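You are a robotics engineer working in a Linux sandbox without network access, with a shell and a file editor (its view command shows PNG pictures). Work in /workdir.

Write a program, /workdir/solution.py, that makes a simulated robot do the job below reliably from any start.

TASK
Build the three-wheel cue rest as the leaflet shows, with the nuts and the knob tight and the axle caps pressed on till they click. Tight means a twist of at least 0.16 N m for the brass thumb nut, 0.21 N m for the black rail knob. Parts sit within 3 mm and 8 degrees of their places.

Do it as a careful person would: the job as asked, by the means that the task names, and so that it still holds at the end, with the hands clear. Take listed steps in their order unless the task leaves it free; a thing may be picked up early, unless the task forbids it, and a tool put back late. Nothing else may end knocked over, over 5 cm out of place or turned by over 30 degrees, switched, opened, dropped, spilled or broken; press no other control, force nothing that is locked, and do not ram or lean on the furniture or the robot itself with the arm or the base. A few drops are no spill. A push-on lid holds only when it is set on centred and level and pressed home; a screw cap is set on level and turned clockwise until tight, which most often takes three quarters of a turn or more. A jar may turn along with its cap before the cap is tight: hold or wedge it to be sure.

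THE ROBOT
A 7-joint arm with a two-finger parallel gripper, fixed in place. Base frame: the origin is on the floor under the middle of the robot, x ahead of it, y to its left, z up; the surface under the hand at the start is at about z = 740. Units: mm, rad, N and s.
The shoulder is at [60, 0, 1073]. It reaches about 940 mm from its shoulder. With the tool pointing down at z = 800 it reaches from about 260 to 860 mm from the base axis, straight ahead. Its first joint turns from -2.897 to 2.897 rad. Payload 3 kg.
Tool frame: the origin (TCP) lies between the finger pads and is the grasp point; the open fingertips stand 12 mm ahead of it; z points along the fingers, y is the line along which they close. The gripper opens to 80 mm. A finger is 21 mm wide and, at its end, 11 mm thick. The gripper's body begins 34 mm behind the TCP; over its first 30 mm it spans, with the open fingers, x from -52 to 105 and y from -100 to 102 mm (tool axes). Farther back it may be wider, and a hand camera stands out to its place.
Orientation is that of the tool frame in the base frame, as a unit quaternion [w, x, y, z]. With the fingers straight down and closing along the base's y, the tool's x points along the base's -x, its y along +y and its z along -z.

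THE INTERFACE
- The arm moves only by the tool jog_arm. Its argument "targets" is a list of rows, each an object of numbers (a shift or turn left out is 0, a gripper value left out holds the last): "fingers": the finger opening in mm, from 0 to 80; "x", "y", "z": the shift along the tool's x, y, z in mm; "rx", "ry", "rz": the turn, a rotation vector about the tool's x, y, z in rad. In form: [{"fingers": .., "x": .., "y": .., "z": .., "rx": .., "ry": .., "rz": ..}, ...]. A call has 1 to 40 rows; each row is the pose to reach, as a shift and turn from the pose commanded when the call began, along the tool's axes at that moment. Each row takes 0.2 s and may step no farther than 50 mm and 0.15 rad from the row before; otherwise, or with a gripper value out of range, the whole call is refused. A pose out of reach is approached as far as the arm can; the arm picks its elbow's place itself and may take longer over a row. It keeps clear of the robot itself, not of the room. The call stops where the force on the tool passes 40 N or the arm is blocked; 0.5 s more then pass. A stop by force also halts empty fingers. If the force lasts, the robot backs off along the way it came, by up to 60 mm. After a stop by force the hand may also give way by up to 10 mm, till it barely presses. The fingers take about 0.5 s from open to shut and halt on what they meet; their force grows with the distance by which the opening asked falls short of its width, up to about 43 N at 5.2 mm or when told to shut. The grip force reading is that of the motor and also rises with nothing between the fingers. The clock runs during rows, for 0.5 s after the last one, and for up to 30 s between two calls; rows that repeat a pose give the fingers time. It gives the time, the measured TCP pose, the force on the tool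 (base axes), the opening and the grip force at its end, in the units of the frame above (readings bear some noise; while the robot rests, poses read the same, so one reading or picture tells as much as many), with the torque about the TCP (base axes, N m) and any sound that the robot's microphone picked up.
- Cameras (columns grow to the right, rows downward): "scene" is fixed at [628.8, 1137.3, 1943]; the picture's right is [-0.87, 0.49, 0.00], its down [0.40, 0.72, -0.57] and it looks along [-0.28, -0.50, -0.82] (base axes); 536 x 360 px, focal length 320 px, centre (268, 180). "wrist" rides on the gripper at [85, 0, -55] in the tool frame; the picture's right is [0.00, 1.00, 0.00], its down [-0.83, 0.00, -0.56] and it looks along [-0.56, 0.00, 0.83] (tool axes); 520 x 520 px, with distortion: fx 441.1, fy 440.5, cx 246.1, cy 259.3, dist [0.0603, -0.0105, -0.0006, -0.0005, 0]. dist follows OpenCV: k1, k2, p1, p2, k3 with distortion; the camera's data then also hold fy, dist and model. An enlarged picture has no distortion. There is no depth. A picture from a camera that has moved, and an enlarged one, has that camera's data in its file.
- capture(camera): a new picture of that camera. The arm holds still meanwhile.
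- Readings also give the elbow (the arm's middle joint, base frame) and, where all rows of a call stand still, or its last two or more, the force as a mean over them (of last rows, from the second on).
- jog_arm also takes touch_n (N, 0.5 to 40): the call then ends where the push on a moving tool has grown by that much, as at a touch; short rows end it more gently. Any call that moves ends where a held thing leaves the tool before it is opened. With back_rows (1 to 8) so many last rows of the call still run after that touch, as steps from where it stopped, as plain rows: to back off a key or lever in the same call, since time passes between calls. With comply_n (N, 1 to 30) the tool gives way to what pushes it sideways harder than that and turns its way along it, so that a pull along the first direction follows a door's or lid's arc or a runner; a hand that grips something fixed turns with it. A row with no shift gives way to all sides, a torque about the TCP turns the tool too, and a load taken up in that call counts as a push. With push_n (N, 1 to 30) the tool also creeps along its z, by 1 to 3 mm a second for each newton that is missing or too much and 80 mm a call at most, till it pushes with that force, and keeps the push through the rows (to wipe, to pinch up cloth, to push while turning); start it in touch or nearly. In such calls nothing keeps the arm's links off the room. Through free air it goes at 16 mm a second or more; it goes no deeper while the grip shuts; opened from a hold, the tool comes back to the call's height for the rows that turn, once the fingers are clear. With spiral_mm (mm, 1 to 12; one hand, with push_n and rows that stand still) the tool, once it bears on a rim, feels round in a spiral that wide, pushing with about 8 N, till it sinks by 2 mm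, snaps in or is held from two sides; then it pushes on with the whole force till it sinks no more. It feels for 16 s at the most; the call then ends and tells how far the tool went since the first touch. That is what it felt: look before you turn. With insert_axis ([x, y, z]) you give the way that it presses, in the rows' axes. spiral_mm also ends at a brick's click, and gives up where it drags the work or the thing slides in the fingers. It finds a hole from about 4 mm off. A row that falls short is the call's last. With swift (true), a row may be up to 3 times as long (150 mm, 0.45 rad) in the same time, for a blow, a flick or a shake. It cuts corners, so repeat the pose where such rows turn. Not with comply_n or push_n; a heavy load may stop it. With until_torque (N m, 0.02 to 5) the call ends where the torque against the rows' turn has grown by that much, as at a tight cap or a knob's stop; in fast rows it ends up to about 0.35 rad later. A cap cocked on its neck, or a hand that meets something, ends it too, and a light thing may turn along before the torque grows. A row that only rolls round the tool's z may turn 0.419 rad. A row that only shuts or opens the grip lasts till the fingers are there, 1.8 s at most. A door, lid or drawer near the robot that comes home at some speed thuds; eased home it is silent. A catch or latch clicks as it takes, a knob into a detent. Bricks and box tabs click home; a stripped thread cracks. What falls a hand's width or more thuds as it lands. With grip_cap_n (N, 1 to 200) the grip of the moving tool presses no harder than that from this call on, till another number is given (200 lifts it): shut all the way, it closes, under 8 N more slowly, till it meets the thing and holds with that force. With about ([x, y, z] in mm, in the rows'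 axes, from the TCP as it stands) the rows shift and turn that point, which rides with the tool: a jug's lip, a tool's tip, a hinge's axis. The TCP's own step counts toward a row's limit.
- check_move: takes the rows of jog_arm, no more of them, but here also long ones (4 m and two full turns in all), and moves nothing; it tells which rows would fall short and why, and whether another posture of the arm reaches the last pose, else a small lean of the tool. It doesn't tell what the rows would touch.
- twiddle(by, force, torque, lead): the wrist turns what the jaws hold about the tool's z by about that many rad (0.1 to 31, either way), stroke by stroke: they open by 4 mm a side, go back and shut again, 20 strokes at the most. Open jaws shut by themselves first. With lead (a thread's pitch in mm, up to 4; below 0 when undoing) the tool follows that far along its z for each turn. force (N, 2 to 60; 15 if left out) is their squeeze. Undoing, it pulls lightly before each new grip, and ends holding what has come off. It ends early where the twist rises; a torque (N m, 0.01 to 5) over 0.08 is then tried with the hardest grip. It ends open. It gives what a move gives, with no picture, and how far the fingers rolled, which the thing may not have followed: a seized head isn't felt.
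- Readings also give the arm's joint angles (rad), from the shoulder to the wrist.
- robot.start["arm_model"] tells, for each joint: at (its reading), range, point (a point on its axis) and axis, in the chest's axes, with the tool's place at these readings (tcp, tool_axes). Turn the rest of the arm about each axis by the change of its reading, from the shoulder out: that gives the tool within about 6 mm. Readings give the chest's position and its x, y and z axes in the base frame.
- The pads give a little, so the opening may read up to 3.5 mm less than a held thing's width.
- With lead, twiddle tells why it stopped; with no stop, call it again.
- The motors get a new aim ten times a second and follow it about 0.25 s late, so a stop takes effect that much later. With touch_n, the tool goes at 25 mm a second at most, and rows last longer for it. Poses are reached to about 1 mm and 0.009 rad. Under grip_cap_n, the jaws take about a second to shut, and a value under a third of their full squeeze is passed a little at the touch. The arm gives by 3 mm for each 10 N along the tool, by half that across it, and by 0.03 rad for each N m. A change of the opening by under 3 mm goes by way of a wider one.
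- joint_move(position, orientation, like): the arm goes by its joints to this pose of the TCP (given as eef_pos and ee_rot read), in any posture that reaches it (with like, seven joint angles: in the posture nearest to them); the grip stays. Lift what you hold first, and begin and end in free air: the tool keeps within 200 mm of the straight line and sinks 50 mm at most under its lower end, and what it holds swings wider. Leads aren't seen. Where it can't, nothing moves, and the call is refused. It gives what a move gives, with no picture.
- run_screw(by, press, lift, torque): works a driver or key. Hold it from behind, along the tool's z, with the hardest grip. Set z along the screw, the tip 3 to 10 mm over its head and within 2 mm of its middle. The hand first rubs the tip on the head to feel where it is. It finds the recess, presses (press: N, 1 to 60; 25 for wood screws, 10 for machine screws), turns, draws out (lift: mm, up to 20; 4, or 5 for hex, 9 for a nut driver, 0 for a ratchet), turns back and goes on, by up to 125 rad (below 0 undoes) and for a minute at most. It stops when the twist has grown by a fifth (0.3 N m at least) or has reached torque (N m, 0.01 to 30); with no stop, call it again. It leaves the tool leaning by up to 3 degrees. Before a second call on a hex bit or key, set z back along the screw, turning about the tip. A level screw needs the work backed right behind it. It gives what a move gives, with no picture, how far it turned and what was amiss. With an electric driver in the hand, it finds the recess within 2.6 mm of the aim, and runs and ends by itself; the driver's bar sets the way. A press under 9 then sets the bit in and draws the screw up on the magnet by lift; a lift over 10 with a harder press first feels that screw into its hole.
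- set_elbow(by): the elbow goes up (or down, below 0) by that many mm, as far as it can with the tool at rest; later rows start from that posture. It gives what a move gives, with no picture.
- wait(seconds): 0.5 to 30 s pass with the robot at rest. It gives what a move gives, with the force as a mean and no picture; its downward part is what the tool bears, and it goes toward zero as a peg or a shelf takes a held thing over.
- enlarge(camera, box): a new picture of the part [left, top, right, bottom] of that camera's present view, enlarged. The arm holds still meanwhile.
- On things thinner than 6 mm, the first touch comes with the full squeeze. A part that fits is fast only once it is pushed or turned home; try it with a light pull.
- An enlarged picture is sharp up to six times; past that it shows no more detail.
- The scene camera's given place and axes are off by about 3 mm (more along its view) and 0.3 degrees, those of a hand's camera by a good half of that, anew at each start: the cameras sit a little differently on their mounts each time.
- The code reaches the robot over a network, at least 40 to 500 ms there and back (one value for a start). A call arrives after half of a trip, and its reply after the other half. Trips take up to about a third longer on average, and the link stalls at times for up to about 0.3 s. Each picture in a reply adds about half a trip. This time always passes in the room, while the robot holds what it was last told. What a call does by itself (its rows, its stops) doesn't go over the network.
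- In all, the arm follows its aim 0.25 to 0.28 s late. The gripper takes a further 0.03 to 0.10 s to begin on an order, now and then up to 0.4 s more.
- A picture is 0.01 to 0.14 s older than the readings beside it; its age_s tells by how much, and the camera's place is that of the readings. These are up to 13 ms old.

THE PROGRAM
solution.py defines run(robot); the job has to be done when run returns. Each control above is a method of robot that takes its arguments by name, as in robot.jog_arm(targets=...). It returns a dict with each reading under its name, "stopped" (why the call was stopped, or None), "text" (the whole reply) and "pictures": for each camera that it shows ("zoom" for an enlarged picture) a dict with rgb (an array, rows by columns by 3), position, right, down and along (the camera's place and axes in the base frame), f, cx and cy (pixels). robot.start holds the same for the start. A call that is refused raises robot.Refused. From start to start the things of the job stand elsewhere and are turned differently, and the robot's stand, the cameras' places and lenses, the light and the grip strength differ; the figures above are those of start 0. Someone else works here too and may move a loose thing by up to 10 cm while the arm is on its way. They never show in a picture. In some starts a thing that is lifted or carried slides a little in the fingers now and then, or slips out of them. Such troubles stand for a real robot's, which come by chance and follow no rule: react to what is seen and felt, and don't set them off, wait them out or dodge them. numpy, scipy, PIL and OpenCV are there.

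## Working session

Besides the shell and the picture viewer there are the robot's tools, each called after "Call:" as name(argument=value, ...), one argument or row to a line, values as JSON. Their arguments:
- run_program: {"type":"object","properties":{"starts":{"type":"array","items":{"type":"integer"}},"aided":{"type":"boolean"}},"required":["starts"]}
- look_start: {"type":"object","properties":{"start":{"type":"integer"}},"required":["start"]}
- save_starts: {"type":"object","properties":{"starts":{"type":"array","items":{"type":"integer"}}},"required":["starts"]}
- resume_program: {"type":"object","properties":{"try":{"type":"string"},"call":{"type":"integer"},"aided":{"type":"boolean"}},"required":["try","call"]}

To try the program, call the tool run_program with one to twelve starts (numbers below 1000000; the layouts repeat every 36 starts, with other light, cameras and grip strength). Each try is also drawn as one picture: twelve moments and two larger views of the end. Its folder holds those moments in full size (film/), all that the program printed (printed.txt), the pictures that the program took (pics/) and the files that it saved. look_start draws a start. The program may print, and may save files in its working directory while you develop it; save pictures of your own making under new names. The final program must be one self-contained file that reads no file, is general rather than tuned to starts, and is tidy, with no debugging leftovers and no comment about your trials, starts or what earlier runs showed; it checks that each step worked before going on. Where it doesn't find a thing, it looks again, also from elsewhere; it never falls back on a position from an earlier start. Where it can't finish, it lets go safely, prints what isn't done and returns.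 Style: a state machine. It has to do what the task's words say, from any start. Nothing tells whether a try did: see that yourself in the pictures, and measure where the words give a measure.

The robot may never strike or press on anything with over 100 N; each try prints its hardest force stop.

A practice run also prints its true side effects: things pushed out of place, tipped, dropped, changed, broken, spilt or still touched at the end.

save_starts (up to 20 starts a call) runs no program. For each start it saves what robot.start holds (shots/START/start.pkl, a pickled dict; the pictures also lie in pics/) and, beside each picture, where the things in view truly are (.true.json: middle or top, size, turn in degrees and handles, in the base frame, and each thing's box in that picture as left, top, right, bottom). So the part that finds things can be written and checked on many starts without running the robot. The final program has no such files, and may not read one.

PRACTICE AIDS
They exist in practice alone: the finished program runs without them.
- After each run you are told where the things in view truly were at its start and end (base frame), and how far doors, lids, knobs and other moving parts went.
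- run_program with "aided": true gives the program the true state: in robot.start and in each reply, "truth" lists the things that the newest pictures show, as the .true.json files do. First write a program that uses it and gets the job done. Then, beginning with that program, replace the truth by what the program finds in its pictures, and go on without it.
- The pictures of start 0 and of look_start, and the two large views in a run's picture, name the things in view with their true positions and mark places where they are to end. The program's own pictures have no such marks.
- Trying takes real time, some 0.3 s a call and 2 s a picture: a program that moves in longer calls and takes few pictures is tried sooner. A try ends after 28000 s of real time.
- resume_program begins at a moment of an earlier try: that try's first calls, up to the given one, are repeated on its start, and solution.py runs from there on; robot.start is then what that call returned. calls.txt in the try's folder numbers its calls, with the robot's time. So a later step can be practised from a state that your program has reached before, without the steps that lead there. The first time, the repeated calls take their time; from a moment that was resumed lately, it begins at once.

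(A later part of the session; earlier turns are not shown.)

View /workdir/runs/016_start18/film.png

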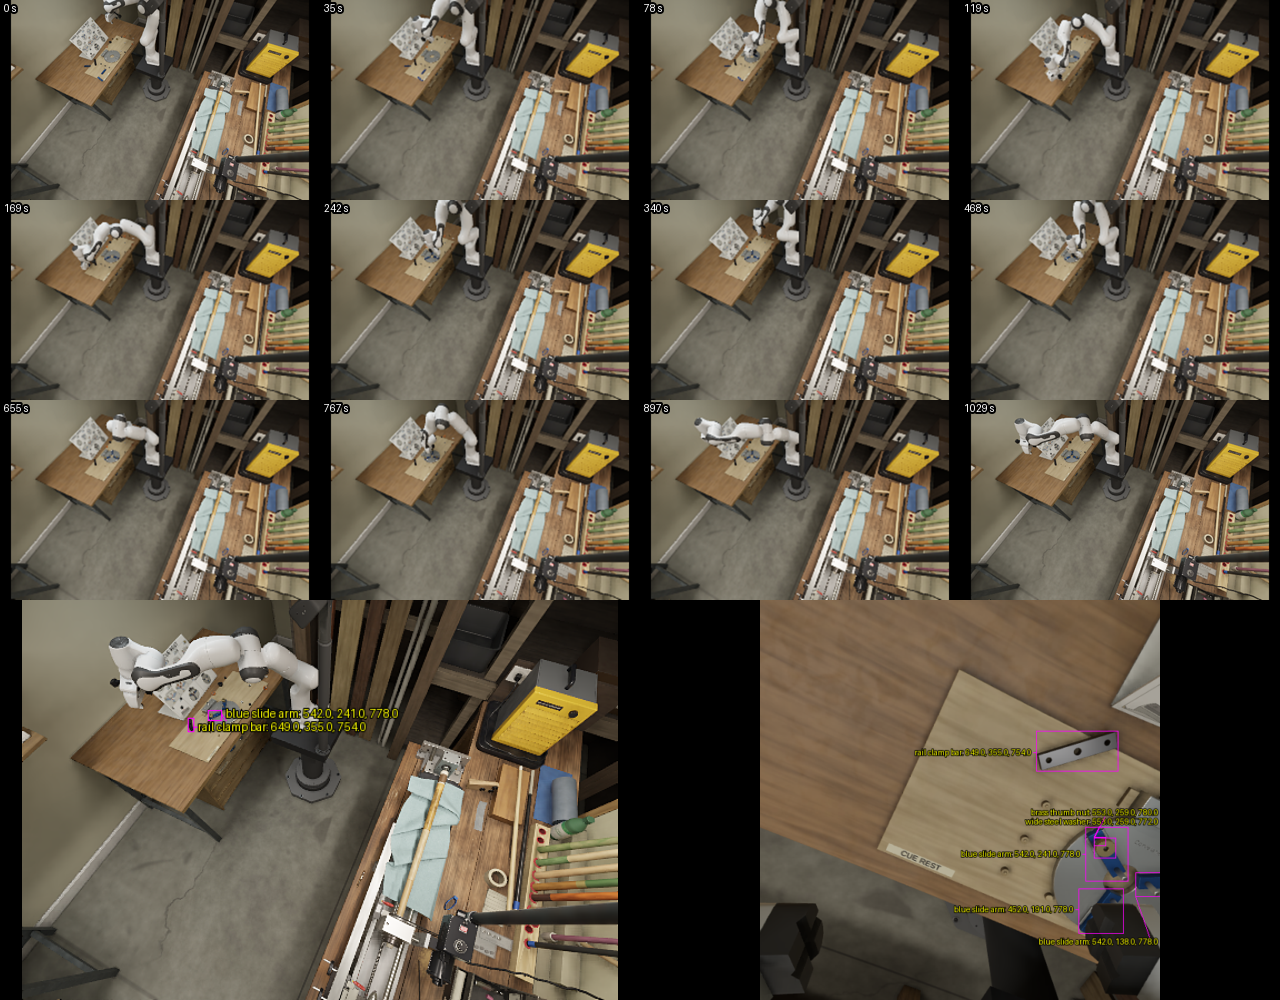

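```bash
cd /workdir && ls src dev runs && wc -l src/* && cat src/10_geometry.py src/20_shapes.py src/25_models.py
```

```text
dev:
build.py
common.py
e_data.py
e_geom.py
e_hand.py
e_phys.py
e_screw.py
e_screw2.py
e_screw3.py
e_touch.py
ed.py
lg
lib.py
log_tail.py
t_cal.py
t_col.py
t_mos.py
t_plan.py
t_plan2.py
t_search.py
t_spot.py
t_spot2.py

runs:
002_start1
003_start18
004_start18
005_start18
006_start0
006_start18
006_start5
006_start7
007_start18
008_start18
009_start18
010_start18
011_start18
012_start0
012_start14
012_start5
012_start8
013_start1
013_start10
013_start11
013_start12
013_start2
013_start3
013_start4
013_start5
013_start6
013_start7
013_start8
013_start9
014_start0
015_start0
016_start1
016_start10
016_start18

src:
10_geometry.py
20_shapes.py
25_models.py
30_view.py
35_search.py
50_arm.py
55_eyes.py
60_finding.py
65_bench.py
70_plans.py
80_builder.py
   98 src/10_geometry.py
  114 src/20_shapes.py
  157 src/25_models.py
  170 src/30_view.py
  116 src/35_search.py
  126 src/50_arm.py
   78 src/55_eyes.py
  182 src/60_finding.py
  160 src/65_bench.py
  198 src/70_plans.py
  433 src/80_builder.py
 1832 total
import heapq
from collections import Counter, namedtuple
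from functools import cache, cached_property
from itertools import islice, product

import cv2
import numpy as np
from numpy.lib.stride_tricks import sliding_window_view
from scipy.linalg import block_diag
from scipy.spatial.transform import Rotation

UP = np.array([0.0, 0.0, 1.0])
FREE = 1e6


# ---------------------------------------------------------------- geometry

def unit(v):
    v = np.asarray(v, float)
    return v / np.maximum(np.linalg.norm(v, axis=-1, keepdims=True), 1e-12)


def grid(*axes):
    return np.stack(np.meshgrid(*axes, indexing="ij"), -1).reshape(-1, len(axes))


def turn(vector):
    return Rotation.from_rotvec(vector).as_matrix()


def turn_vector(R):
    return Rotation.from_matrix(R).as_rotvec()


def turn_between(a, b):
    """The smallest rotation that takes the unit vector a to b."""
    axis = np.cross(a, b)
    if np.linalg.norm(axis) < 1e-9:
        axis = np.cross(a, [1.0, 0.0, 0.0] if abs(a[0]) < 0.9 else [0.0, 1.0, 0.0])
    return turn(unit(axis) * np.arccos(np.clip(np.dot(a, b), -1, 1)))


def pose(R=None, p=(0, 0, 0)):
    T = np.eye(4)
    if R is not None:
        T[:3, :3] = R
    T[:3, 3] = p
    return T


def inverse(T):
    return pose(T[:3, :3].T, -T[:3, :3].T @ T[:3, 3])


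def apply(T, points):
    return np.asarray(points, float) @ T[:3, :3].T + T[:3, 3]


def shifted(T, by):
    return pose(T[:3, :3], T[:3, 3] + by)


def nudged(T, step):
    """T after a shift and a turn (six numbers) along its own axes."""
    return T @ pose(turn(step[3:6]), step[:3])


def difference(A, B):
    """The shift and turn that take A to B, along the axes of A."""
    D = inverse(A) @ B
    return np.r_[D[:3, 3], turn_vector(D[:3, :3])]


def distance(A, B):
    return float(np.linalg.norm(A[:3, 3] - B[:3, 3]))


def wrap(angle, low=-np.pi):
    return (angle - low) % (2 * np.pi) + low


def heading(angle):
    return np.array([np.cos(angle), np.sin(angle), 0.0])


def bearing(v):
    return float(np.arctan2(v[1], v[0]))


def slant(axis):
    """The angle between an axis and the vertical."""
    return float(np.arccos(np.clip(axis[2], -1, 1)))


def ramp(value, low, high):
    return np.clip((value - low) / (high - low), 0, 1)


# ---------------------------------------------------------------- shapes
# A shape is a list of bodies. A body tells which points lie inside it and where an
# eye at a given place sees its edges, as rows of: point, direction, slack (mm).

def straight_edge(a, b, gap, slack=0.0):
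    a, b = np.asarray(a, float), np.asarray(b, float)
    count = max(2, int(np.linalg.norm(b - a) / gap))
    s = (np.arange(count)[:, None] + 0.5) / count
    return np.c_[a + (b - a) * s, np.tile(unit(b - a), (count, 1)), np.full(count, slack)]


def round_edge(radius, centre, gap, slack=0.0, arc=(0.0, 2 * np.pi)):
    count = max(3, int(radius * (arc[1] - arc[0]) / gap))
    a = arc[0] + (arc[1] - arc[0]) * (np.arange(count) + 0.5) / count
    out = np.c_[np.cos(a), np.sin(a), 0 * a]
    return np.c_[out * radius + centre, np.cross(UP, out), np.full(count, slack)]


class Turned:
    """A body of revolution about z. Profile and bore are lists of (radius, z), bottom up;
    rings are its visible circles (radius, z, slack), walls its sides (radius, z, z, slack)."""

    def __init__(self, profile, rings, walls=(), bore=(), at=(0, 0, 0), gap=1.2):
        self.profile, self.bore = np.array(profile, float), np.array(bore, float)
        self.walls, self.at, self.gap = walls, np.array(at, float), gap
        self.rings = np.vstack([round_edge(r, self.at + UP * z, gap, slack) for r, z, slack in rings])

    def inside(self, points, skin):
        q = points - self.at
        r, z = np.hypot(q[..., 0], q[..., 1]), q[..., 2]
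        within = (z > self.profile[0, 1] + skin) & (z < self.profile[-1, 1] - skin)
        within &= r < np.interp(z, self.profile[:, 1], self.profile[:, 0]) - skin
        if len(self.bore):
            within &= r > np.interp(z, self.bore[:, 1], self.bore[:, 0]) + skin
        return within

    def edges(self, eye):
        found = [self.rings]
        to_eye = eye - self.at
        away = np.hypot(to_eye[0], to_eye[1])
        for r, low, high, slack in self.walls:
            if away > 3 * r:
                for side in (-1, 1):
                    foot = self.at + r * heading(bearing(to_eye) + side * np.arccos(r / away))
                    found.append(straight_edge(foot + UP * low, foot + UP * high, self.gap * 0.7, slack))
        return np.vstack(found)

    def surface(self):
        lines = [np.linspace(a, b, 2 + int(np.linalg.norm(b - a) / 1.5))
                 for a, b in zip(self.profile, self.profile[1:])]
        lines += [np.c_[np.linspace(1, r, int(r)), np.full(int(r), z)] for r, z in self.profile[[0, -1]]]
        points = np.vstack([round_edge(r, self.at + UP * z, 1.5)[:, :3] for r, z in np.vstack(lines)])
        return points[self.inside(points, -0.05)]


class Block:
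    """A box with upright holes, each given as (x, half length, half width, corner radius)."""

    def __init__(self, size, at=(0, 0, 0), holes=(), gap=2.5, slack=0.1, feet=True, yaw=0.0):
        self.half, self.place, self.holes = np.array(size) / 2, pose(turn(UP * yaw), at), holes
        corners = grid((-1, 1), (-1, 1), (-1, 1))
        lines = [straight_edge(a * self.half, b * self.half, gap, slack)
                 for a in corners for b in corners if (b - a).sum() == 2 and (b >= a).all() and (feet or b[2] > 0)]
        for x, length, width, r in holes:
            for z in (-self.half[2], self.half[2]):
                for k, (sx, sy) in enumerate(((1, 1), (-1, 1), (-1, -1), (1, -1))):
                    centre = [x + sx * (length - r), sy * (width - r), z]
                    lines.append(round_edge(r, centre, gap / 2, slack, (k * np.pi / 2, (k + 1) * np.pi / 2)))
                for y in (-width, width) if length > r else ():
                    lines.append(straight_edge([x - length + r, y, z], [x + length - r, y, z], gap / 2, slack))
        lines = np.vstack(lines)
        self.lines = np.c_[apply(self.place, lines[:, :3]), lines[:, 3:6] @ self.place[:3, :3].T, lines[:, 6]]

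    def inside(self, points, skin):
        q = apply(inverse(self.place), points)
        within = (np.abs(q) < self.half - skin).all(-1)
        for x, length, width, r in self.holes:
            within &= np.hypot(np.maximum(np.abs(q[..., 0] - x) - length + r, 0),
                               np.maximum(np.abs(q[..., 1]) - width + r, 0)) > r + skin
        return within

    def edges(self, eye):
        return self.lines

    def surface(self):
        points = grid(*[np.linspace(-h, h, 2 + int(2 * h / 1.5)) for h in self.half])
        points = apply(self.place, points[(np.abs(points) > self.half - 1e-6).any(1)])
        return points[self.inside(points, -0.05)]


class Shape:
    STEPS = np.array([0.5, 1, 1.6, 2.4, 3.4, 4.6, 6, 8, 10, 13, 16, 20, 25, 31, 38])[:, None, None]

    def __init__(self, *bodies):
        self.bodies = bodies

    @cached_property
    def surface(self):
        return np.vstack([b.surface() for b in self.bodies])

    @cached_property
    def radius(self):
        return np.linalg.norm(self.surface, axis=1).max()

    def inside(self, points, skin=0.0):
        return np.any([b.inside(points, skin) for b in self.bodies], axis=0)

    def edges(self, eye):
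        """The edge rows that the shape itself doesn't hide from the eye."""
        rows = np.vstack([b.edges(eye) for b in self.bodies])
        sight = rows[:, :3] + unit(eye - rows[:, :3]) * self.STEPS
        return rows[~self.inside(sight, 0.1).any(0)]


# ---------------------------------------------------------------- the kit

TABLE, BOARD, POSTS, PLATE = 740.0, 749.0, 757.0, 761.0     # heights of the tops
SPOKES = (np.pi, np.pi / 3, -np.pi / 3)
STUD_RADIUS, STUD_LENGTH = 80.0, 23.0
RAIL = np.array([111.0, 0.0, 14.1])                         # the foot of the rail stud
SLOT_X, AXLE_X, AXLE_LENGTH = 21.8, -29.1, 25.0             # along a slide arm


def peg(radius, height, tip, bevel, at):
    return Turned([(radius, 0), (radius, height - bevel), (tip, height)], [(tip, height, 0.05)],
                  [(radius, 1, height - bevel, 0.1)], at=at, gap=1.0)


def holed(radius, z, bevel):
    """The two circles of a hole's bevelled mouth in a face at z."""
    return [(radius + bevel, z, 0.0), (radius, z - np.sign(z) * bevel, 0.0)]


def both_faces(rings):
    return rings + [(r, -z, slack) for r, z, slack in rings]


def bevelled_bore(radius, half, bevel):
    return [(radius + bevel, -half), (radius, bevel - half), (radius, half - bevel), (radius + bevel, half)]


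def hand_nut(radius, flute, collar, shoulder, half, bore):
    """A fluted head on a round collar, with a threaded bore."""
    mean = radius - flute
    rings = [(mean - 0.5, half, flute), (mean, half - 0.7, flute), (mean, shoulder, flute), (collar, 0.1 - half, 0.15)]
    return Shape(Turned([(collar, -half), (collar, shoulder), (mean, shoulder), (mean, half - 0.7), (mean - 0.5, half)],
                        rings + both_faces(holed(bore, half, 0.5)),
                        [(radius - flute / 3, shoulder, half - 0.7, flute * 0.7), (collar, -half, shoulder, 0.05)],
                        bevelled_bore(bore, half, 0.5)))


def cue_rest_frame():
    """Its origin is the middle of the plate's top; x points to the rail block."""
    plate = Turned([(99.8, -12), (99.8, -1), (99, 0)], [(98.9, 0, 0.3), (99.6, -1, 0.3), (26.6, 0, 0.2)],
                   bore=[(26.2, -12), (26.2, -1), (26.6, 0)], gap=4)
    block = Block((32.1, 109.5, 26), (RAIL[0], 0, RAIL[2] - 13), slack=0.25, feet=False)
    studs = [peg(2.95, STUD_LENGTH, 1.96, 1, STUD_RADIUS * heading(a)) for a in SPOKES]
    pins = [peg(3.05, 7.5, 1.6, 1.3, RAIL + [0, y, 0]) for y in (-38, 38)]
    ribs = [Block((36, 3.8, 4), turn(UP * a) @ [76, y, 2], slack=0.35, gap=3, feet=False, yaw=a)
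            for a in SPOKES for y in (-12.6, 12.6)]
    return Shape(plate, block, peg(3.95, STUD_LENGTH, 2.9, 1, RAIL), *studs, *pins, *ribs)


FRAME = cue_rest_frame()

# The board's origin is the middle of its top; it has the frame's axes.
BOARD_SIZE = np.array([280, 700])
FRAME_ON_BOARD = pose(None, (-21.6, 0, PLATE - BOARD))
SLAB = Shape(Block((*BOARD_SIZE, 9), (0, 0, -4.5), gap=6, slack=0.3, feet=False))
POST_PLACES = np.array([(x, 160, 0) for x in (-87, -27, 33)])
FITTINGS = Shape(*[peg(7, POSTS - BOARD, 6.9, 0.1, at) for at in POST_PLACES],
                 *[peg(7, 11, 6.9, 0.1, (-98, y, 0)) for y in (-76.5, 76.5)],
                 *[Block((33, 16, 16), (88.5, y, 8)) for y in (-63, 63)], Block((14, 50, 16), (112, 0, 8)))
TABLE_FRONT = -183
LABEL = np.array([(-136, 227), (-123, 337)])

# The leaflet's origin is the middle of its foot; it leans back along x.
LEAFLET_WIDTH, LEAFLET_DEPTH, LEAFLET_HEIGHT = 420, 134, 265


# A hold: the pads close round an `axis`, or along a `normal` across it, on faces `width` apart. They may
# bear on the points of `patch`, at best on `full` of them. The fingertips pass the `middle` by `depth`.
Hold = namedtuple("Hold", "middle axis normal width depth patch full cost")
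X, Y = np.eye(3)[:2]


def round_hold(z, half, width, depth, x=0, cost=0.0):
    return [Hold((x, 0, z), UP, None, width, depth, grid([x], [0], z + np.linspace(-half, half, 21)), 21, cost)]


def flat_holds(length, normal, width, height, depth, places):
    along, across = grid(np.arange(0.5 - length / 2, length / 2), np.arange(0.5 - height / 2, height / 2)).T
    patch = np.outer(along, X) + np.outer(across, np.cross(X, normal))
    return [Hold((x, 0, 0), X, normal, width, depth, patch, 190, cost) for x, cost in places]


class Kind:
    """A kind of part. `rise`: how far above its seat it meets its peg. `drop`: how far above its seat
    it may be let go. `lean`: how far it may lean in the hand. `turns`: how it may be turned on its
    seat. `thread`: the pitch, the run from the first turn to the seat, and the torques to try for."""

    def __init__(self, name, shape, holds, rise, drop=0.0, lean=0.3, turns=24, two_sided=False, thread=None):
        self.name, self.shape, self.holds = name, shape, holds
        self.rise, self.drop, self.lean, self.turns = rise, drop, lean, turns
        self.two_sided, self.thread, self.long = two_sided, thread, turns <= 2

    def upright(self, T, up=UP):
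        """The same pose, with a two-sided part's axis on the side of `up`."""
        return T @ pose(turn(X * np.pi)) if self.two_sided and T[:3, 2] @ up < 0 else T

    def bottom(self, T):
        return float(apply(T, self.shape.surface)[:, 2].min())


Thread = namedtuple("Thread", "pitch run torques")

ARM = Kind("slide arm",
           Shape(Block((79.8, 19.7, 10), holes=[(SLOT_X, 5.8, 3.7, 2.6)]),
                 peg(3.97, AXLE_LENGTH, 2.8, 1.2, (AXLE_X, 0, 5))),
           flat_holds(80, Y, 20, 10, 3.0, ((-15, 0), (-28, 0.6), (4, 0.8), (24, 1.4)))
           + round_hold(21, 8, 8, 5.0, x=AXLE_X, cost=2.5),
           rise=23, drop=3.0, turns=1)
BAR = Kind("clamp bar",
           Shape(Block((99.7, 21.8, 10), holes=[(x, r, r, r) for x, r in ((-38, 3.85), (0, 4.85), (38, 3.85))])),
           flat_holds(100, Y, 22, 10, 3.0, ((0, 0), (-18, 0.6), (18, 0.6), (-36, 2), (36, 2)))
           + flat_holds(100, UP, 10, 22, -3.0, ((0, 1),)),
           rise=23, drop=1.5, turns=2, two_sided=True)
WASHER = Kind("washer",
              Shape(Turned([(9.95, -1), (9.95, 1)], both_faces([(9.85, 0.95, 0.1)] + holed(3.4, 1, 0.3)),
                           bore=bevelled_bore(3.4, 1, 0.3))),
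              round_hold(0, 1, 20, 2.8), rise=13, drop=5.0, two_sided=True)
SPACER = Kind("spacer",
              Shape(Turned([(7.5, -4), (7.5, 4)], both_faces([(7.35, 3.95, 0.1)] + holed(4.4, 4, 0.5)),
                           [(7.5, -3.7, 3.7, 0.0)], bevelled_bore(4.4, 4, 0.5), gap=1.0)),
              round_hold(0, 4, 15, 2.4), rise=25, drop=3.0, two_sided=True)
WHEEL = Kind("wheel",
             Shape(Turned([(11.5, -5), (13, -3.5), (13, 3.5), (11.5, 5)],
                          both_faces([(13, 3.5, 0.0), (11.5, 5, 0.0), (8.5, 5, 0.05)] + holed(4.4, 5, 0.6)),
                          [(13, -3.5, 3.5, 0.0)], bevelled_bore(4.4, 5, 0.6))),
             round_hold(0, 3.5, 26, 3.3), rise=17, drop=3.0, two_sided=True)
CAP = Kind("axle cap",
           Shape(Turned([(7.5, -5.5), (7.5, 4), (6.8, 4.8), (2, 5.5)],
                        [(7.4, -5.45, 0.1), (6.8, 4.8, 0.1), (4.2, -5.5, 0.2)], [(7.5, -5.3, 4, 0.0)],
                        [(4.2, -5.5), (4.2, 2), (-1, 2.1)], gap=0.8)),
           round_hold(-0.7, 4.7, 15, 2.0), rise=7, lean=0.1)
NUT = Kind("thumb nut", hand_nut(13.0, 0.3, 8.05, -1.2, 7.5, 3.4), round_hold(3.1, 4.2, 26, 6.5),
           rise=11, lean=0.15, thread=Thread(1.0, 5.5, (0.24, 0.20)))
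KNOB = Kind("rail knob", hand_nut(17.0, 0.8, 8.9, -2.3, 9.5, 4.4), round_hold(3.6, 5.8, 34, 6.5),
            rise=13, lean=0.15, thread=Thread(1.25, 8.0, (0.30, 0.26)))


class Step:
    """One part of the leaflet and its seat: on the frame, or on the part of an earlier step."""

    def __init__(self, kind, seat, base=None):
        self.kind, self.seat, self.base = kind, seat, base
        self.fitted = None      # the part's pose on the frame, once it is there
        self.fast = kind is not CAP and not kind.thread
        self.done, self.hitches = False, 0


def leaflet_steps():
    spokes = [pose(turn(UP * a), STUD_RADIUS * heading(a)) for a in SPOKES]
    arms = [Step(ARM, spoke @ pose(None, (-SLOT_X, 0, 5))) for spoke in spokes]
    on_studs = [Step(kind, shifted(spoke, UP * z)) for kind, z in ((WASHER, 11), (NUT, 19.5)) for spoke in spokes]
    on_axles = [Step(kind, pose(None, (AXLE_X, 0, z)), arm)
                for kind, z in ((SPACER, 9), (WHEEL, 18), (CAP, 29.2)) for arm in arms]
    on_rail = [Step(kind, pose(turn(UP * np.pi / 2), RAIL + UP * z)) for kind, z in ((BAR, 5), (KNOB, 19.5))]
    return arms + on_studs + on_axles + on_rail
```

```bash
cd /workdir && cat src/30_view.py src/35_search.py src/50_arm.py
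```

```text
# ---------------------------------------------------------------- pictures and edge fitting

class Mount:
    """The hand camera's place on the tool: as the robot gives it, and the error in that."""

    def __init__(self, given):
        self.given, self.error, self.scale = given, np.eye(4), 1.0

    @property
    def true(self):
        return self.given @ self.error


def camera_pose(picture):
    axes = np.array([picture["right"], picture["down"], picture["along"]], float).T
    return pose(Rotation.from_matrix(axes).as_matrix(), picture["position"])


class View:
    """A picture without distortion, with its camera and its edges."""

    def __init__(self, picture, mount, opening):
        self.rgb, self.mount, self.opening = np.asarray(picture["rgb"]), mount, opening
        self.given = camera_pose(picture)
        self.focal, self.centre = picture["f"], np.array([picture["cx"], picture["cy"]], float)
        self.size = np.array(self.rgb.shape[1::-1])
        smooth = cv2.GaussianBlur(np.log(self.rgb.astype(np.float32) + 20), (0, 0), 1.1)
        gx, gy = (cv2.Sobel(smooth, cv2.CV_32F, *d, scale=1 / 8) for d in ((1, 0), (0, 1)))
        self.tensor = np.dstack([(a * b).mean(2) for a, b in ((gx, gx), (gx, gy), (gy, gy))])
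        self.faint = 0.008 + 2 * float(np.sqrt(np.median(self.tensor[..., 0] + self.tensor[..., 2])))

    @property
    def camera(self):
        return self.given @ self.mount.error

    @property
    def tool(self):
        return self.given @ inverse(self.mount.given)

    @property
    def f(self):
        return self.focal * self.mount.scale

    def project(self, points):
        q = apply(inverse(self.camera), points)
        return q[..., :2] / np.maximum(q[..., 2:], 1.0) * self.f + self.centre

    def rays(self, pixels):
        q = (np.asarray(pixels, float) - self.centre) / self.f
        return unit(np.concatenate([q, np.ones_like(q[..., :1])], -1)) @ self.camera[:3, :3].T

    def on_plane(self, pixels, z):
        eye, d = self.camera[:3, 3], self.rays(pixels)
        return eye + d * ((z - eye[2]) / np.minimum(d[..., 2:], -1e-3))

    def homography(self, origin):
        """Takes (column, line) of the level grid of 1 mm that starts at origin to pixels."""
        K = np.array([[self.f, 0, self.centre[0]], [0, self.f, self.centre[1]], [0, 0, 1]])
        return K @ (inverse(self.camera) @ origin)[:3, [1, 0, 3]]

    def from_grid(self, image, origin):
        return cv2.warpPerspective(image, self.homography(origin), tuple(self.size))

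    def to_grid(self, image, origin, size):
        return cv2.warpPerspective(image, self.homography(origin), (int(size[1]), int(size[0])),
                                   flags=cv2.INTER_LINEAR | cv2.WARP_INVERSE_MAP)

    def shows(self, pixels, border=2):
        return ((pixels > border) & (pixels < self.size - 1 - border)).all(-1)

    def clarity(self, J, nx, ny, strict=3.0):
        """How clear (0 to 1) an edge with this normal is where the gradients' products are J."""
        across = J[..., 0] * nx * nx + 2 * J[..., 1] * nx * ny + J[..., 2] * ny * ny
        e = np.sqrt(np.maximum(across - strict * (J[..., 0] + J[..., 2] - across), 0))
        return e / (e + self.faint)

    def strength(self, pixels, normals):
        J = cv2.remap(self.tensor, pixels.astype(np.float32), None, cv2.INTER_LINEAR)
        return self.clarity(J, normals[:, :1], normals[:, 1:])


class Outline:
    """The visible edge points of a shape at a pose, as one view shows them."""

    def __init__(self, view, shape, T, hidden=None):
        self.view = view
        in_camera = inverse(view.camera) @ T
        rows = shape.edges(inverse(in_camera)[:3, 3])
        q = apply(in_camera, rows[:, :3])
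        along = rows[:, 3:6] @ in_camera[:3, :3].T
        flat = q[:, :2] / q[:, 2:]
        run = along[:, :2] - flat * along[:, 2:]
        pixels = flat * view.f + view.centre
        keep = view.shows(pixels) & (np.linalg.norm(run, axis=1) > 0.25)
        if hidden:
            keep &= ~hidden(view, apply(T, rows[:, :3]))
        self.local, self.slack, self.q, self.pixels = rows[keep, :3], rows[keep, 6], q[keep], pixels[keep]
        self.length = np.minimum(np.linalg.norm(run[keep], axis=1), 1)
        self.normals = unit(run[keep, ::-1] * [-1, 1])
        self.outward = (self.normals * flat[keep]).sum(1)
        self.planes = np.c_[self.normals, -self.outward]
        self.pixel = self.q[:, 2] / view.f
        planes = self.planes @ in_camera[:3, :3]
        self.jacobian = np.c_[planes, np.cross(self.local, planes)]

    def match(self, reach):
        """For each point: how far off (mm) the likeliest edge lies, its trust and the spread."""
        spread = np.sqrt(reach ** 2 + self.slack ** 2 + (0.6 * self.pixel) ** 2)
        if not len(spread):
            return spread, spread, spread
        half = int(2.5 * (spread / self.pixel).max()) + 2
        steps = np.arange(-half, half + 1.0)
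        e = self.view.strength(self.pixels[:, None] + self.normals[:, None] * steps[:, None], self.normals)
        before, here, after = e[:, :-2], e[:, 1:-1], e[:, 2:]
        off = (steps[1:-1] + 0.5 * (after - before) / np.maximum(2 * here - before - after, 1e-6))
        off *= self.pixel[:, None]
        trust = ((here > before) & (here >= after)) * here ** 2 * np.exp(-0.5 * (off / spread[:, None]) ** 2)
        best = np.arange(len(e)), trust.argmax(1)
        return np.where(trust[best] > 0, off[best], 0.0), trust[best], spread


def normal_equations(jacobian, off, trust, spread):
    weight = trust / spread ** 2
    return jacobian.T @ (jacobian * weight[:, None]), jacobian.T @ (weight * off)


def fit(shape, T, views, reaches, hidden=None, prior=None):
    """Draws the shape's pose onto the edges in the views. A prior is a function of the pose
    that gives further equations (jacobian, misses), each scaled to a spread of one."""
    for reach in reaches:
        A, b = np.diag([1, 1, 1, 100, 100, 100]) / (2 * reach + 0.5) ** 2, np.zeros(6)
        for view in views:
            outline = Outline(view, shape, T, hidden)
            dA, db = normal_equations(outline.jacobian, *outline.match(reach))
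            A, b = A + dA / 4, b + db / 4
        if prior:
            jacobian, misses = prior(T)
            A, b = A + jacobian.T @ jacobian, b + jacobian.T @ misses
        T = nudged(T, np.linalg.solve(A, b))
    return T


def agreement(shape, T, views, hidden=None, reach=0.15):
    """The share of the shape's edges that each view bears out."""
    shares = []
    for view in views:
        outline = Outline(view, shape, T, hidden)
        shares.append((outline.match(reach)[1] * outline.length).sum() / (outline.length.sum() + 8))
    return np.array(shares)


def calibrate(mount, shape, T, views, reaches, prior):
    """Fits the shape's pose together with the error of the camera's mount and lens."""
    stiffness = 1 / np.array([2, 2, 3.5, 0.004, 0.004, 0.004, 0.002]) ** 2
    for reach in reaches:
        jacobian, misses = prior(T)
        A = block_diag(jacobian.T @ jacobian, np.diag(stiffness))
        b = np.r_[jacobian.T @ misses,
                  -stiffness * np.r_[mount.error[:3, 3], turn_vector(mount.error[:3, :3]), mount.scale - 1]]
        for view in views:
            o = Outline(view, shape, T)
            jacobian = np.c_[o.jacobian, -o.planes, -np.cross(o.q, o.planes), o.outward * o.q[:, 2]]
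            dA, db = normal_equations(jacobian, *o.match(reach))
            A, b = A + dA / 4, b + db / 4
        step = np.linalg.solve(A, b)
        T, mount.error = nudged(T, step[:6]), nudged(mount.error, step[6:12])
        mount.scale += step[12]
    return T


def anchor(T0, axes, spreads):
    """A prior that holds a pose near T0: the spreads are for shifts along and turns about the axes."""
    def equations(T):
        jacobian = np.kron(np.eye(2), axes.T @ T[:3, :3])
        misses = np.r_[axes.T @ (T0[:3, 3] - T[:3, 3]), axes.T @ turn_vector(T0[:3, :3] @ T[:3, :3].T)]
        return jacobian / np.array(spreads)[:, None], misses / spreads
    return equations


def level(T0):
    """A prior for a thing that lies flat at a known height."""
    return anchor(T0, np.eye(3), [FREE, FREE, 0.02, 0.0005, 0.0005, FREE])


def narrowing(reach, last=0.12):
    """Reaches for a fit that starts this far off."""
    return np.geomspace(reach, last, 3 + int(2.2 * np.log(reach / last)))


class EdgeField:
    """A view's edges by direction, in cells of about `grain` mm, for scoring an outline at many places."""
    WAYS = 8

    def __init__(self, view, places, grain):
        self.view, self.middle = view, places.mean(0)
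        self.cell = max(1.0, grain * view.f / apply(inverse(view.camera), self.middle)[2])
        shifts = np.round((view.project(places) - view.project(self.middle)) / self.cell).astype(int)
        reach = np.abs(shifts).max()
        self.shifts, layers = shifts + reach, []
        for angle in np.arange(self.WAYS) * np.pi / self.WAYS:
            layer = view.clarity(view.tensor, np.cos(angle), np.sin(angle), 1.5).astype(np.float32) ** 2
            layer = cv2.dilate(layer, np.ones((int(self.cell / 2) * 2 + 1,) * 2, np.uint8))
            layer = cv2.resize(layer, None, fx=1 / self.cell, fy=1 / self.cell, interpolation=cv2.INTER_AREA)
            layers.append(np.pad(layer - 0.3, reach + 1))
        self.windows = sliding_window_view(np.array(layers), (2 * reach + 1,) * 2, axis=(1, 2))

    def scores(self, shape, R, hidden):
        outline = Outline(self.view, shape, pose(R, self.middle), hidden)
        way = np.round(np.arctan2(*outline.normals.T[::-1]) / np.pi * self.WAYS).astype(int) % self.WAYS
        column, line = ((outline.pixels + 0.5) / self.cell + 1).astype(int).T
        total = np.tensordot(outline.length.astype(np.float32), self.windows[way, line, column], 1)
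        return total[self.shifts[:, 1], self.shifts[:, 0]]


def merit(shape, T, views, hidden=None):
    """How much edge the views bear out, less a charge for the edges that they don't."""
    outlines = [Outline(view, shape, T, hidden) for view in views]
    return sum(((o.match(0.15)[1] - 0.22) * o.length).sum() for o in outlines)


def search(shape, views, turns, places, hidden, prior=None, grain=0.7, floor=-FREE):
    """The pose that suits the views best, sought from these orientations and places, above the floor."""
    fields = [EdgeField(view, places, grain) for view in views]
    seeds = []
    for R in turns:
        scores = sum(field.scores(shape, R, hidden) for field in fields)
        scores[places[:, 2] + (shape.surface @ R[2]).min() < floor] = -FREE
        seeds.append((scores.max(), pose(R, places[scores.argmax()])))
    seeds.sort(key=lambda seed: -seed[0])
    fits = [fit(shape, T, views, narrowing(1.3 * grain, 0.2), hidden, prior) for _, T in seeds[:10]]
    return fit(shape, max(fits, key=lambda T: merit(shape, T, views, hidden)), views, narrowing(0.3), hidden, prior)


def orientations(kind, yaw):
    """Every way that a part may lie; a long one points along yaw, one way or the other."""
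    if kind.long:
        rolls = (0, 0.35, -0.35, 0.7, -0.7, 1.57) + (() if kind.two_sided else (-1.57, 1.95, -1.95, 3.14))
        return [Rotation.from_euler("ZYX", [yaw + end + off, pitch, roll]).as_matrix()
                for end in ((0,) if kind.two_sided else (0, np.pi))
                for off in (0, 0.12, -0.12) for pitch in (0, 0.2, -0.2) for roll in rolls]
    return [turn(heading(a) * tilt) for tilt in np.linspace(0, np.pi, 13)[:7 if kind.two_sided else 13]
            for a in np.linspace(0, 2 * np.pi, max(1, round(22 * np.sin(tilt))), endpoint=False)]


def rested(kind, T, views, hidden):
    """The pose lying flat on its support, if the views allow that, else the pose as it is."""
    flat = pose(turn_between(T[:3, 2], UP * np.sign(T[2, 2])) @ T[:3, :3], T[:3, 3])
    gaps = np.array([TABLE, BOARD, POSTS, PLATE]) - kind.bottom(flat)
    gap = gaps[np.abs(gaps).argmin()]
    if abs(T[2, 2]) < np.cos(0.25) or abs(gap) > 2.5:
        return T
    flat = shifted(flat, UP * gap)
    flat = fit(kind.shape, flat, views, narrowing(0.8), hidden, level(flat))
    return flat if merit(kind.shape, flat, views, hidden) > 0.9 * merit(kind.shape, T, views, hidden) else T


def locate(kind, views, near, hidden):
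    """The pose of a loose part that was spotted at `near`."""
    span = np.arange(-11, 12.0)
    places = grid(span + near[0, 3], span + near[1, 3], np.arange(TABLE + 1, PLATE + 16))
    T = search(kind.shape, views, orientations(kind, bearing(near[:3, 0])), places, hidden,
               grain=1.0 if kind.long else 0.7, floor=TABLE - 2.5)
    return kind.upright(rested(kind, T, views, hidden))


def in_hand(kind, view, held, hidden):
    """A part's pose in the tool's frame: near `held`, unless the view shows that it has slid."""
    T, axes = view.tool @ held, view.tool[:3, :3]
    stayed = fit(kind.shape, T, [view], narrowing(0.6), hidden, anchor(T, axes, [0.4, 0.2, 0.4, 0.01, 0.05, 0.01]))
    places = T[:3, 3] + grid(np.arange(-9, 9, 0.6), [0], np.arange(-6, 10, 0.6)) @ axes.T
    turns = [turn(axes[:, 1] * pitch) @ turn(axes[:, 0] * roll) @ T[:3, :3] for pitch in np.linspace(-0.6, 0.6, 13)
             for roll in (np.linspace(-0.36, 0.36, 7) if kind.long else [0])]
    sliding = anchor(T, axes, [FREE, 0.3, FREE, FREE if kind.long else 0.02, FREE, 0.02])
    slid = search(kind.shape, [view], turns, places, hidden, sliding)
    merits = [merit(kind.shape, T, [view], hidden) for T in (stayed, slid)]
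    return inverse(view.tool) @ (slid if merits[1] > 1.15 * max(merits[0], 0) + 1 else stayed)


def on_peg(kind, views, seat, hidden):
    """The pose of a part on the peg of this seat, at whatever height it hangs."""
    play = 2.5 if kind is ARM else 0.6
    places = apply(seat, grid(np.linspace(-play, play, 5), (-0.6, 0, 0.6), np.arange(-1, kind.rise + 1.5, 0.5)))
    return search(kind.shape, views, [seat[:3, :3]], places, hidden,
                  anchor(seat, seat[:3, :3], [play, 0.6, FREE, 0.04, 0.04, 0.05]))


# ---------------------------------------------------------------- the arm

SHOULDER = np.array([60.0, 0.0, 1073.0])
FINGERS_DOWN = np.diag([-1.0, 1.0, -1.0])
EASY_YAW = 0.78                 # the middle of the wrist's range, from the arm's own bearing
ROW_KEYS = ("x", "y", "z", "rx", "ry", "rz")


def tool_axes(yaw, pitch=0.0):
    """Fingers down, the camera looking along yaw; a pitch above 0 steepens its view."""
    return turn(UP * yaw) @ FINGERS_DOWN @ turn(Y * pitch)


def posture(T):
    """The tool's yaw from the arm's bearing, and its lean as a rotation vector."""
    lean = turn_between(-UP, T[:3, 2])
    yaw = bearing(-(lean.T @ T[:3, 0])) - bearing(T[:3, 3] - SHOULDER)
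    return wrap(yaw, EASY_YAW - np.pi), turn_vector(lean)


def wrist_turn(T):
    return abs(posture(T)[0] - EASY_YAW)


def within_reach(T):
    """Whether the wrist, which sits behind the tool and beside its axis, can take its place."""
    wrist = T[:3, 3] - 207 * T[:3, 2] - SHOULDER
    along = wrist @ T[:3, 2]
    across = np.linalg.norm(wrist - along * T[:3, 2])
    return np.hypot(along, across - 88) < 704 and np.hypot(*wrist[:2]) > 230 and wrist_turn(T) < 3.0


def between(A, B, step):
    """Poses from A to B, turning the way round that the wrist allows."""
    (yaw_a, lean_a), (yaw_b, lean_b) = posture(A), posture(B)
    yaw_a += bearing(A[:3, 3] - SHOULDER)
    yaw_b += bearing(B[:3, 3] - SHOULDER)
    count = int(max(distance(A, B) / step, (abs(yaw_b - yaw_a) + np.linalg.norm(lean_b - lean_a)) / 0.14)) + 1
    return [pose(turn(lean_a + (lean_b - lean_a) * s) @ tool_axes(yaw_a + (yaw_b - yaw_a) * s),
                 A[:3, 3] + (B[:3, 3] - A[:3, 3]) * s) for s in np.arange(1, count + 1) / count]


def through(start, goals, step):
    poses = [start]
    for goal in goals:
        if np.abs(poses[-1] - goal).max() > 1e-6:
            poses += between(poses[-1], goal, step)
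    return poses[1:] or [start]


def row(origin, T):
    return dict(zip(ROW_KEYS, map(float, difference(origin, T))))


class Arm:
    """Moves the tool to poses in the base frame and keeps the latest readings."""

    def __init__(self, robot):
        self.robot, self.offset = robot, np.zeros(3)
        self.note(robot.start)
        self.aim = self.pose

    def note(self, reply):
        w, x, y, z = reply["ee_rot"]
        self.pose = pose(Rotation.from_quat([x, y, z, w]).as_matrix(), reply["eef_pos"] + self.offset)
        self.force = np.array(reply["wrist_force"], float)
        self.opening, self.text = reply["grip_width"], reply["text"]
        self.stop = reply["stopped"] or ("out of reach" if "out of reach" in self.text else "")

    def heard(self, *sounds):
        return any(sound in line for line in self.text.splitlines() if line.startswith("heard") for sound in sounds)

    def send(self, rows, **options):
        """One call with rows of its own; false if it stopped early."""
        self.note(self.robot.jog_arm(targets=rows, **options))
        self.aim = self.pose
        return not self.stop

    def follow(self, poses, **options):
        """Goes through the poses; false if the arm stopped before the last."""
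        while poses:
            rows = [row(self.aim, T) for T in poses[:40]]
            far = [np.linalg.norm([r["rx"], r["ry"], r["rz"]]) > 2.8 for r in rows]
            count = far.index(True) if any(far) else len(rows)
            goal, poses = poses[count - 1], poses[count:]
            if not self.send(rows[:count], **options):
                return False
            self.aim = goal
        if distance(self.aim, self.pose) > 5:
            self.wait(1.0)
        miss = difference(self.aim, self.pose)
        self.aim = nudged(self.aim, miss * (1.0 if np.linalg.norm(miss[:3]) > 2 else 0.3))
        return True

    def move(self, *goals, step=45.0, rest=1, **options):
        poses = through(self.aim, goals, step)
        return self.follow(poses + poses[-1:] * rest, **options)

    def settle(self, goal, within):
        """Takes up what the tool still lacks of a goal that it has all but reached."""
        for _ in range(3):
            miss = difference(self.pose, goal)
            if np.linalg.norm(miss[:3]) < within and np.linalg.norm(miss[3:]) < 0.015:
                break
            if not self.move(nudged(self.aim, miss), rest=2, touch_n=6):
                return False
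        return True

    def can_move(self, *goals):
        poses = through(self.aim, goals, 150.0)
        poses = poses[::-1][::len(poses) // 20 + 1][::-1]
        return "would fall short" not in self.robot.check_move(targets=[row(self.aim, T) for T in poses])

    def roll(self, angle, step=0.41, lead=0.0, **options):
        """Turns about the tool's own axis, advancing by `lead` a turn; false if it stopped early."""
        count = int(abs(angle) / step) + 1
        angles = np.linspace(0, angle, count + 1)[1:]
        return self.send([{"rz": float(a), "z": float(a * lead / (2 * np.pi))} for a in angles], **options)

    def wait(self, seconds=0.5):
        self.note(self.robot.wait(seconds=seconds))

    def fingers(self, opening):
        self.note(self.robot.jog_arm(targets=[{"fingers": float(np.clip(opening, 0, 80))}]))
```

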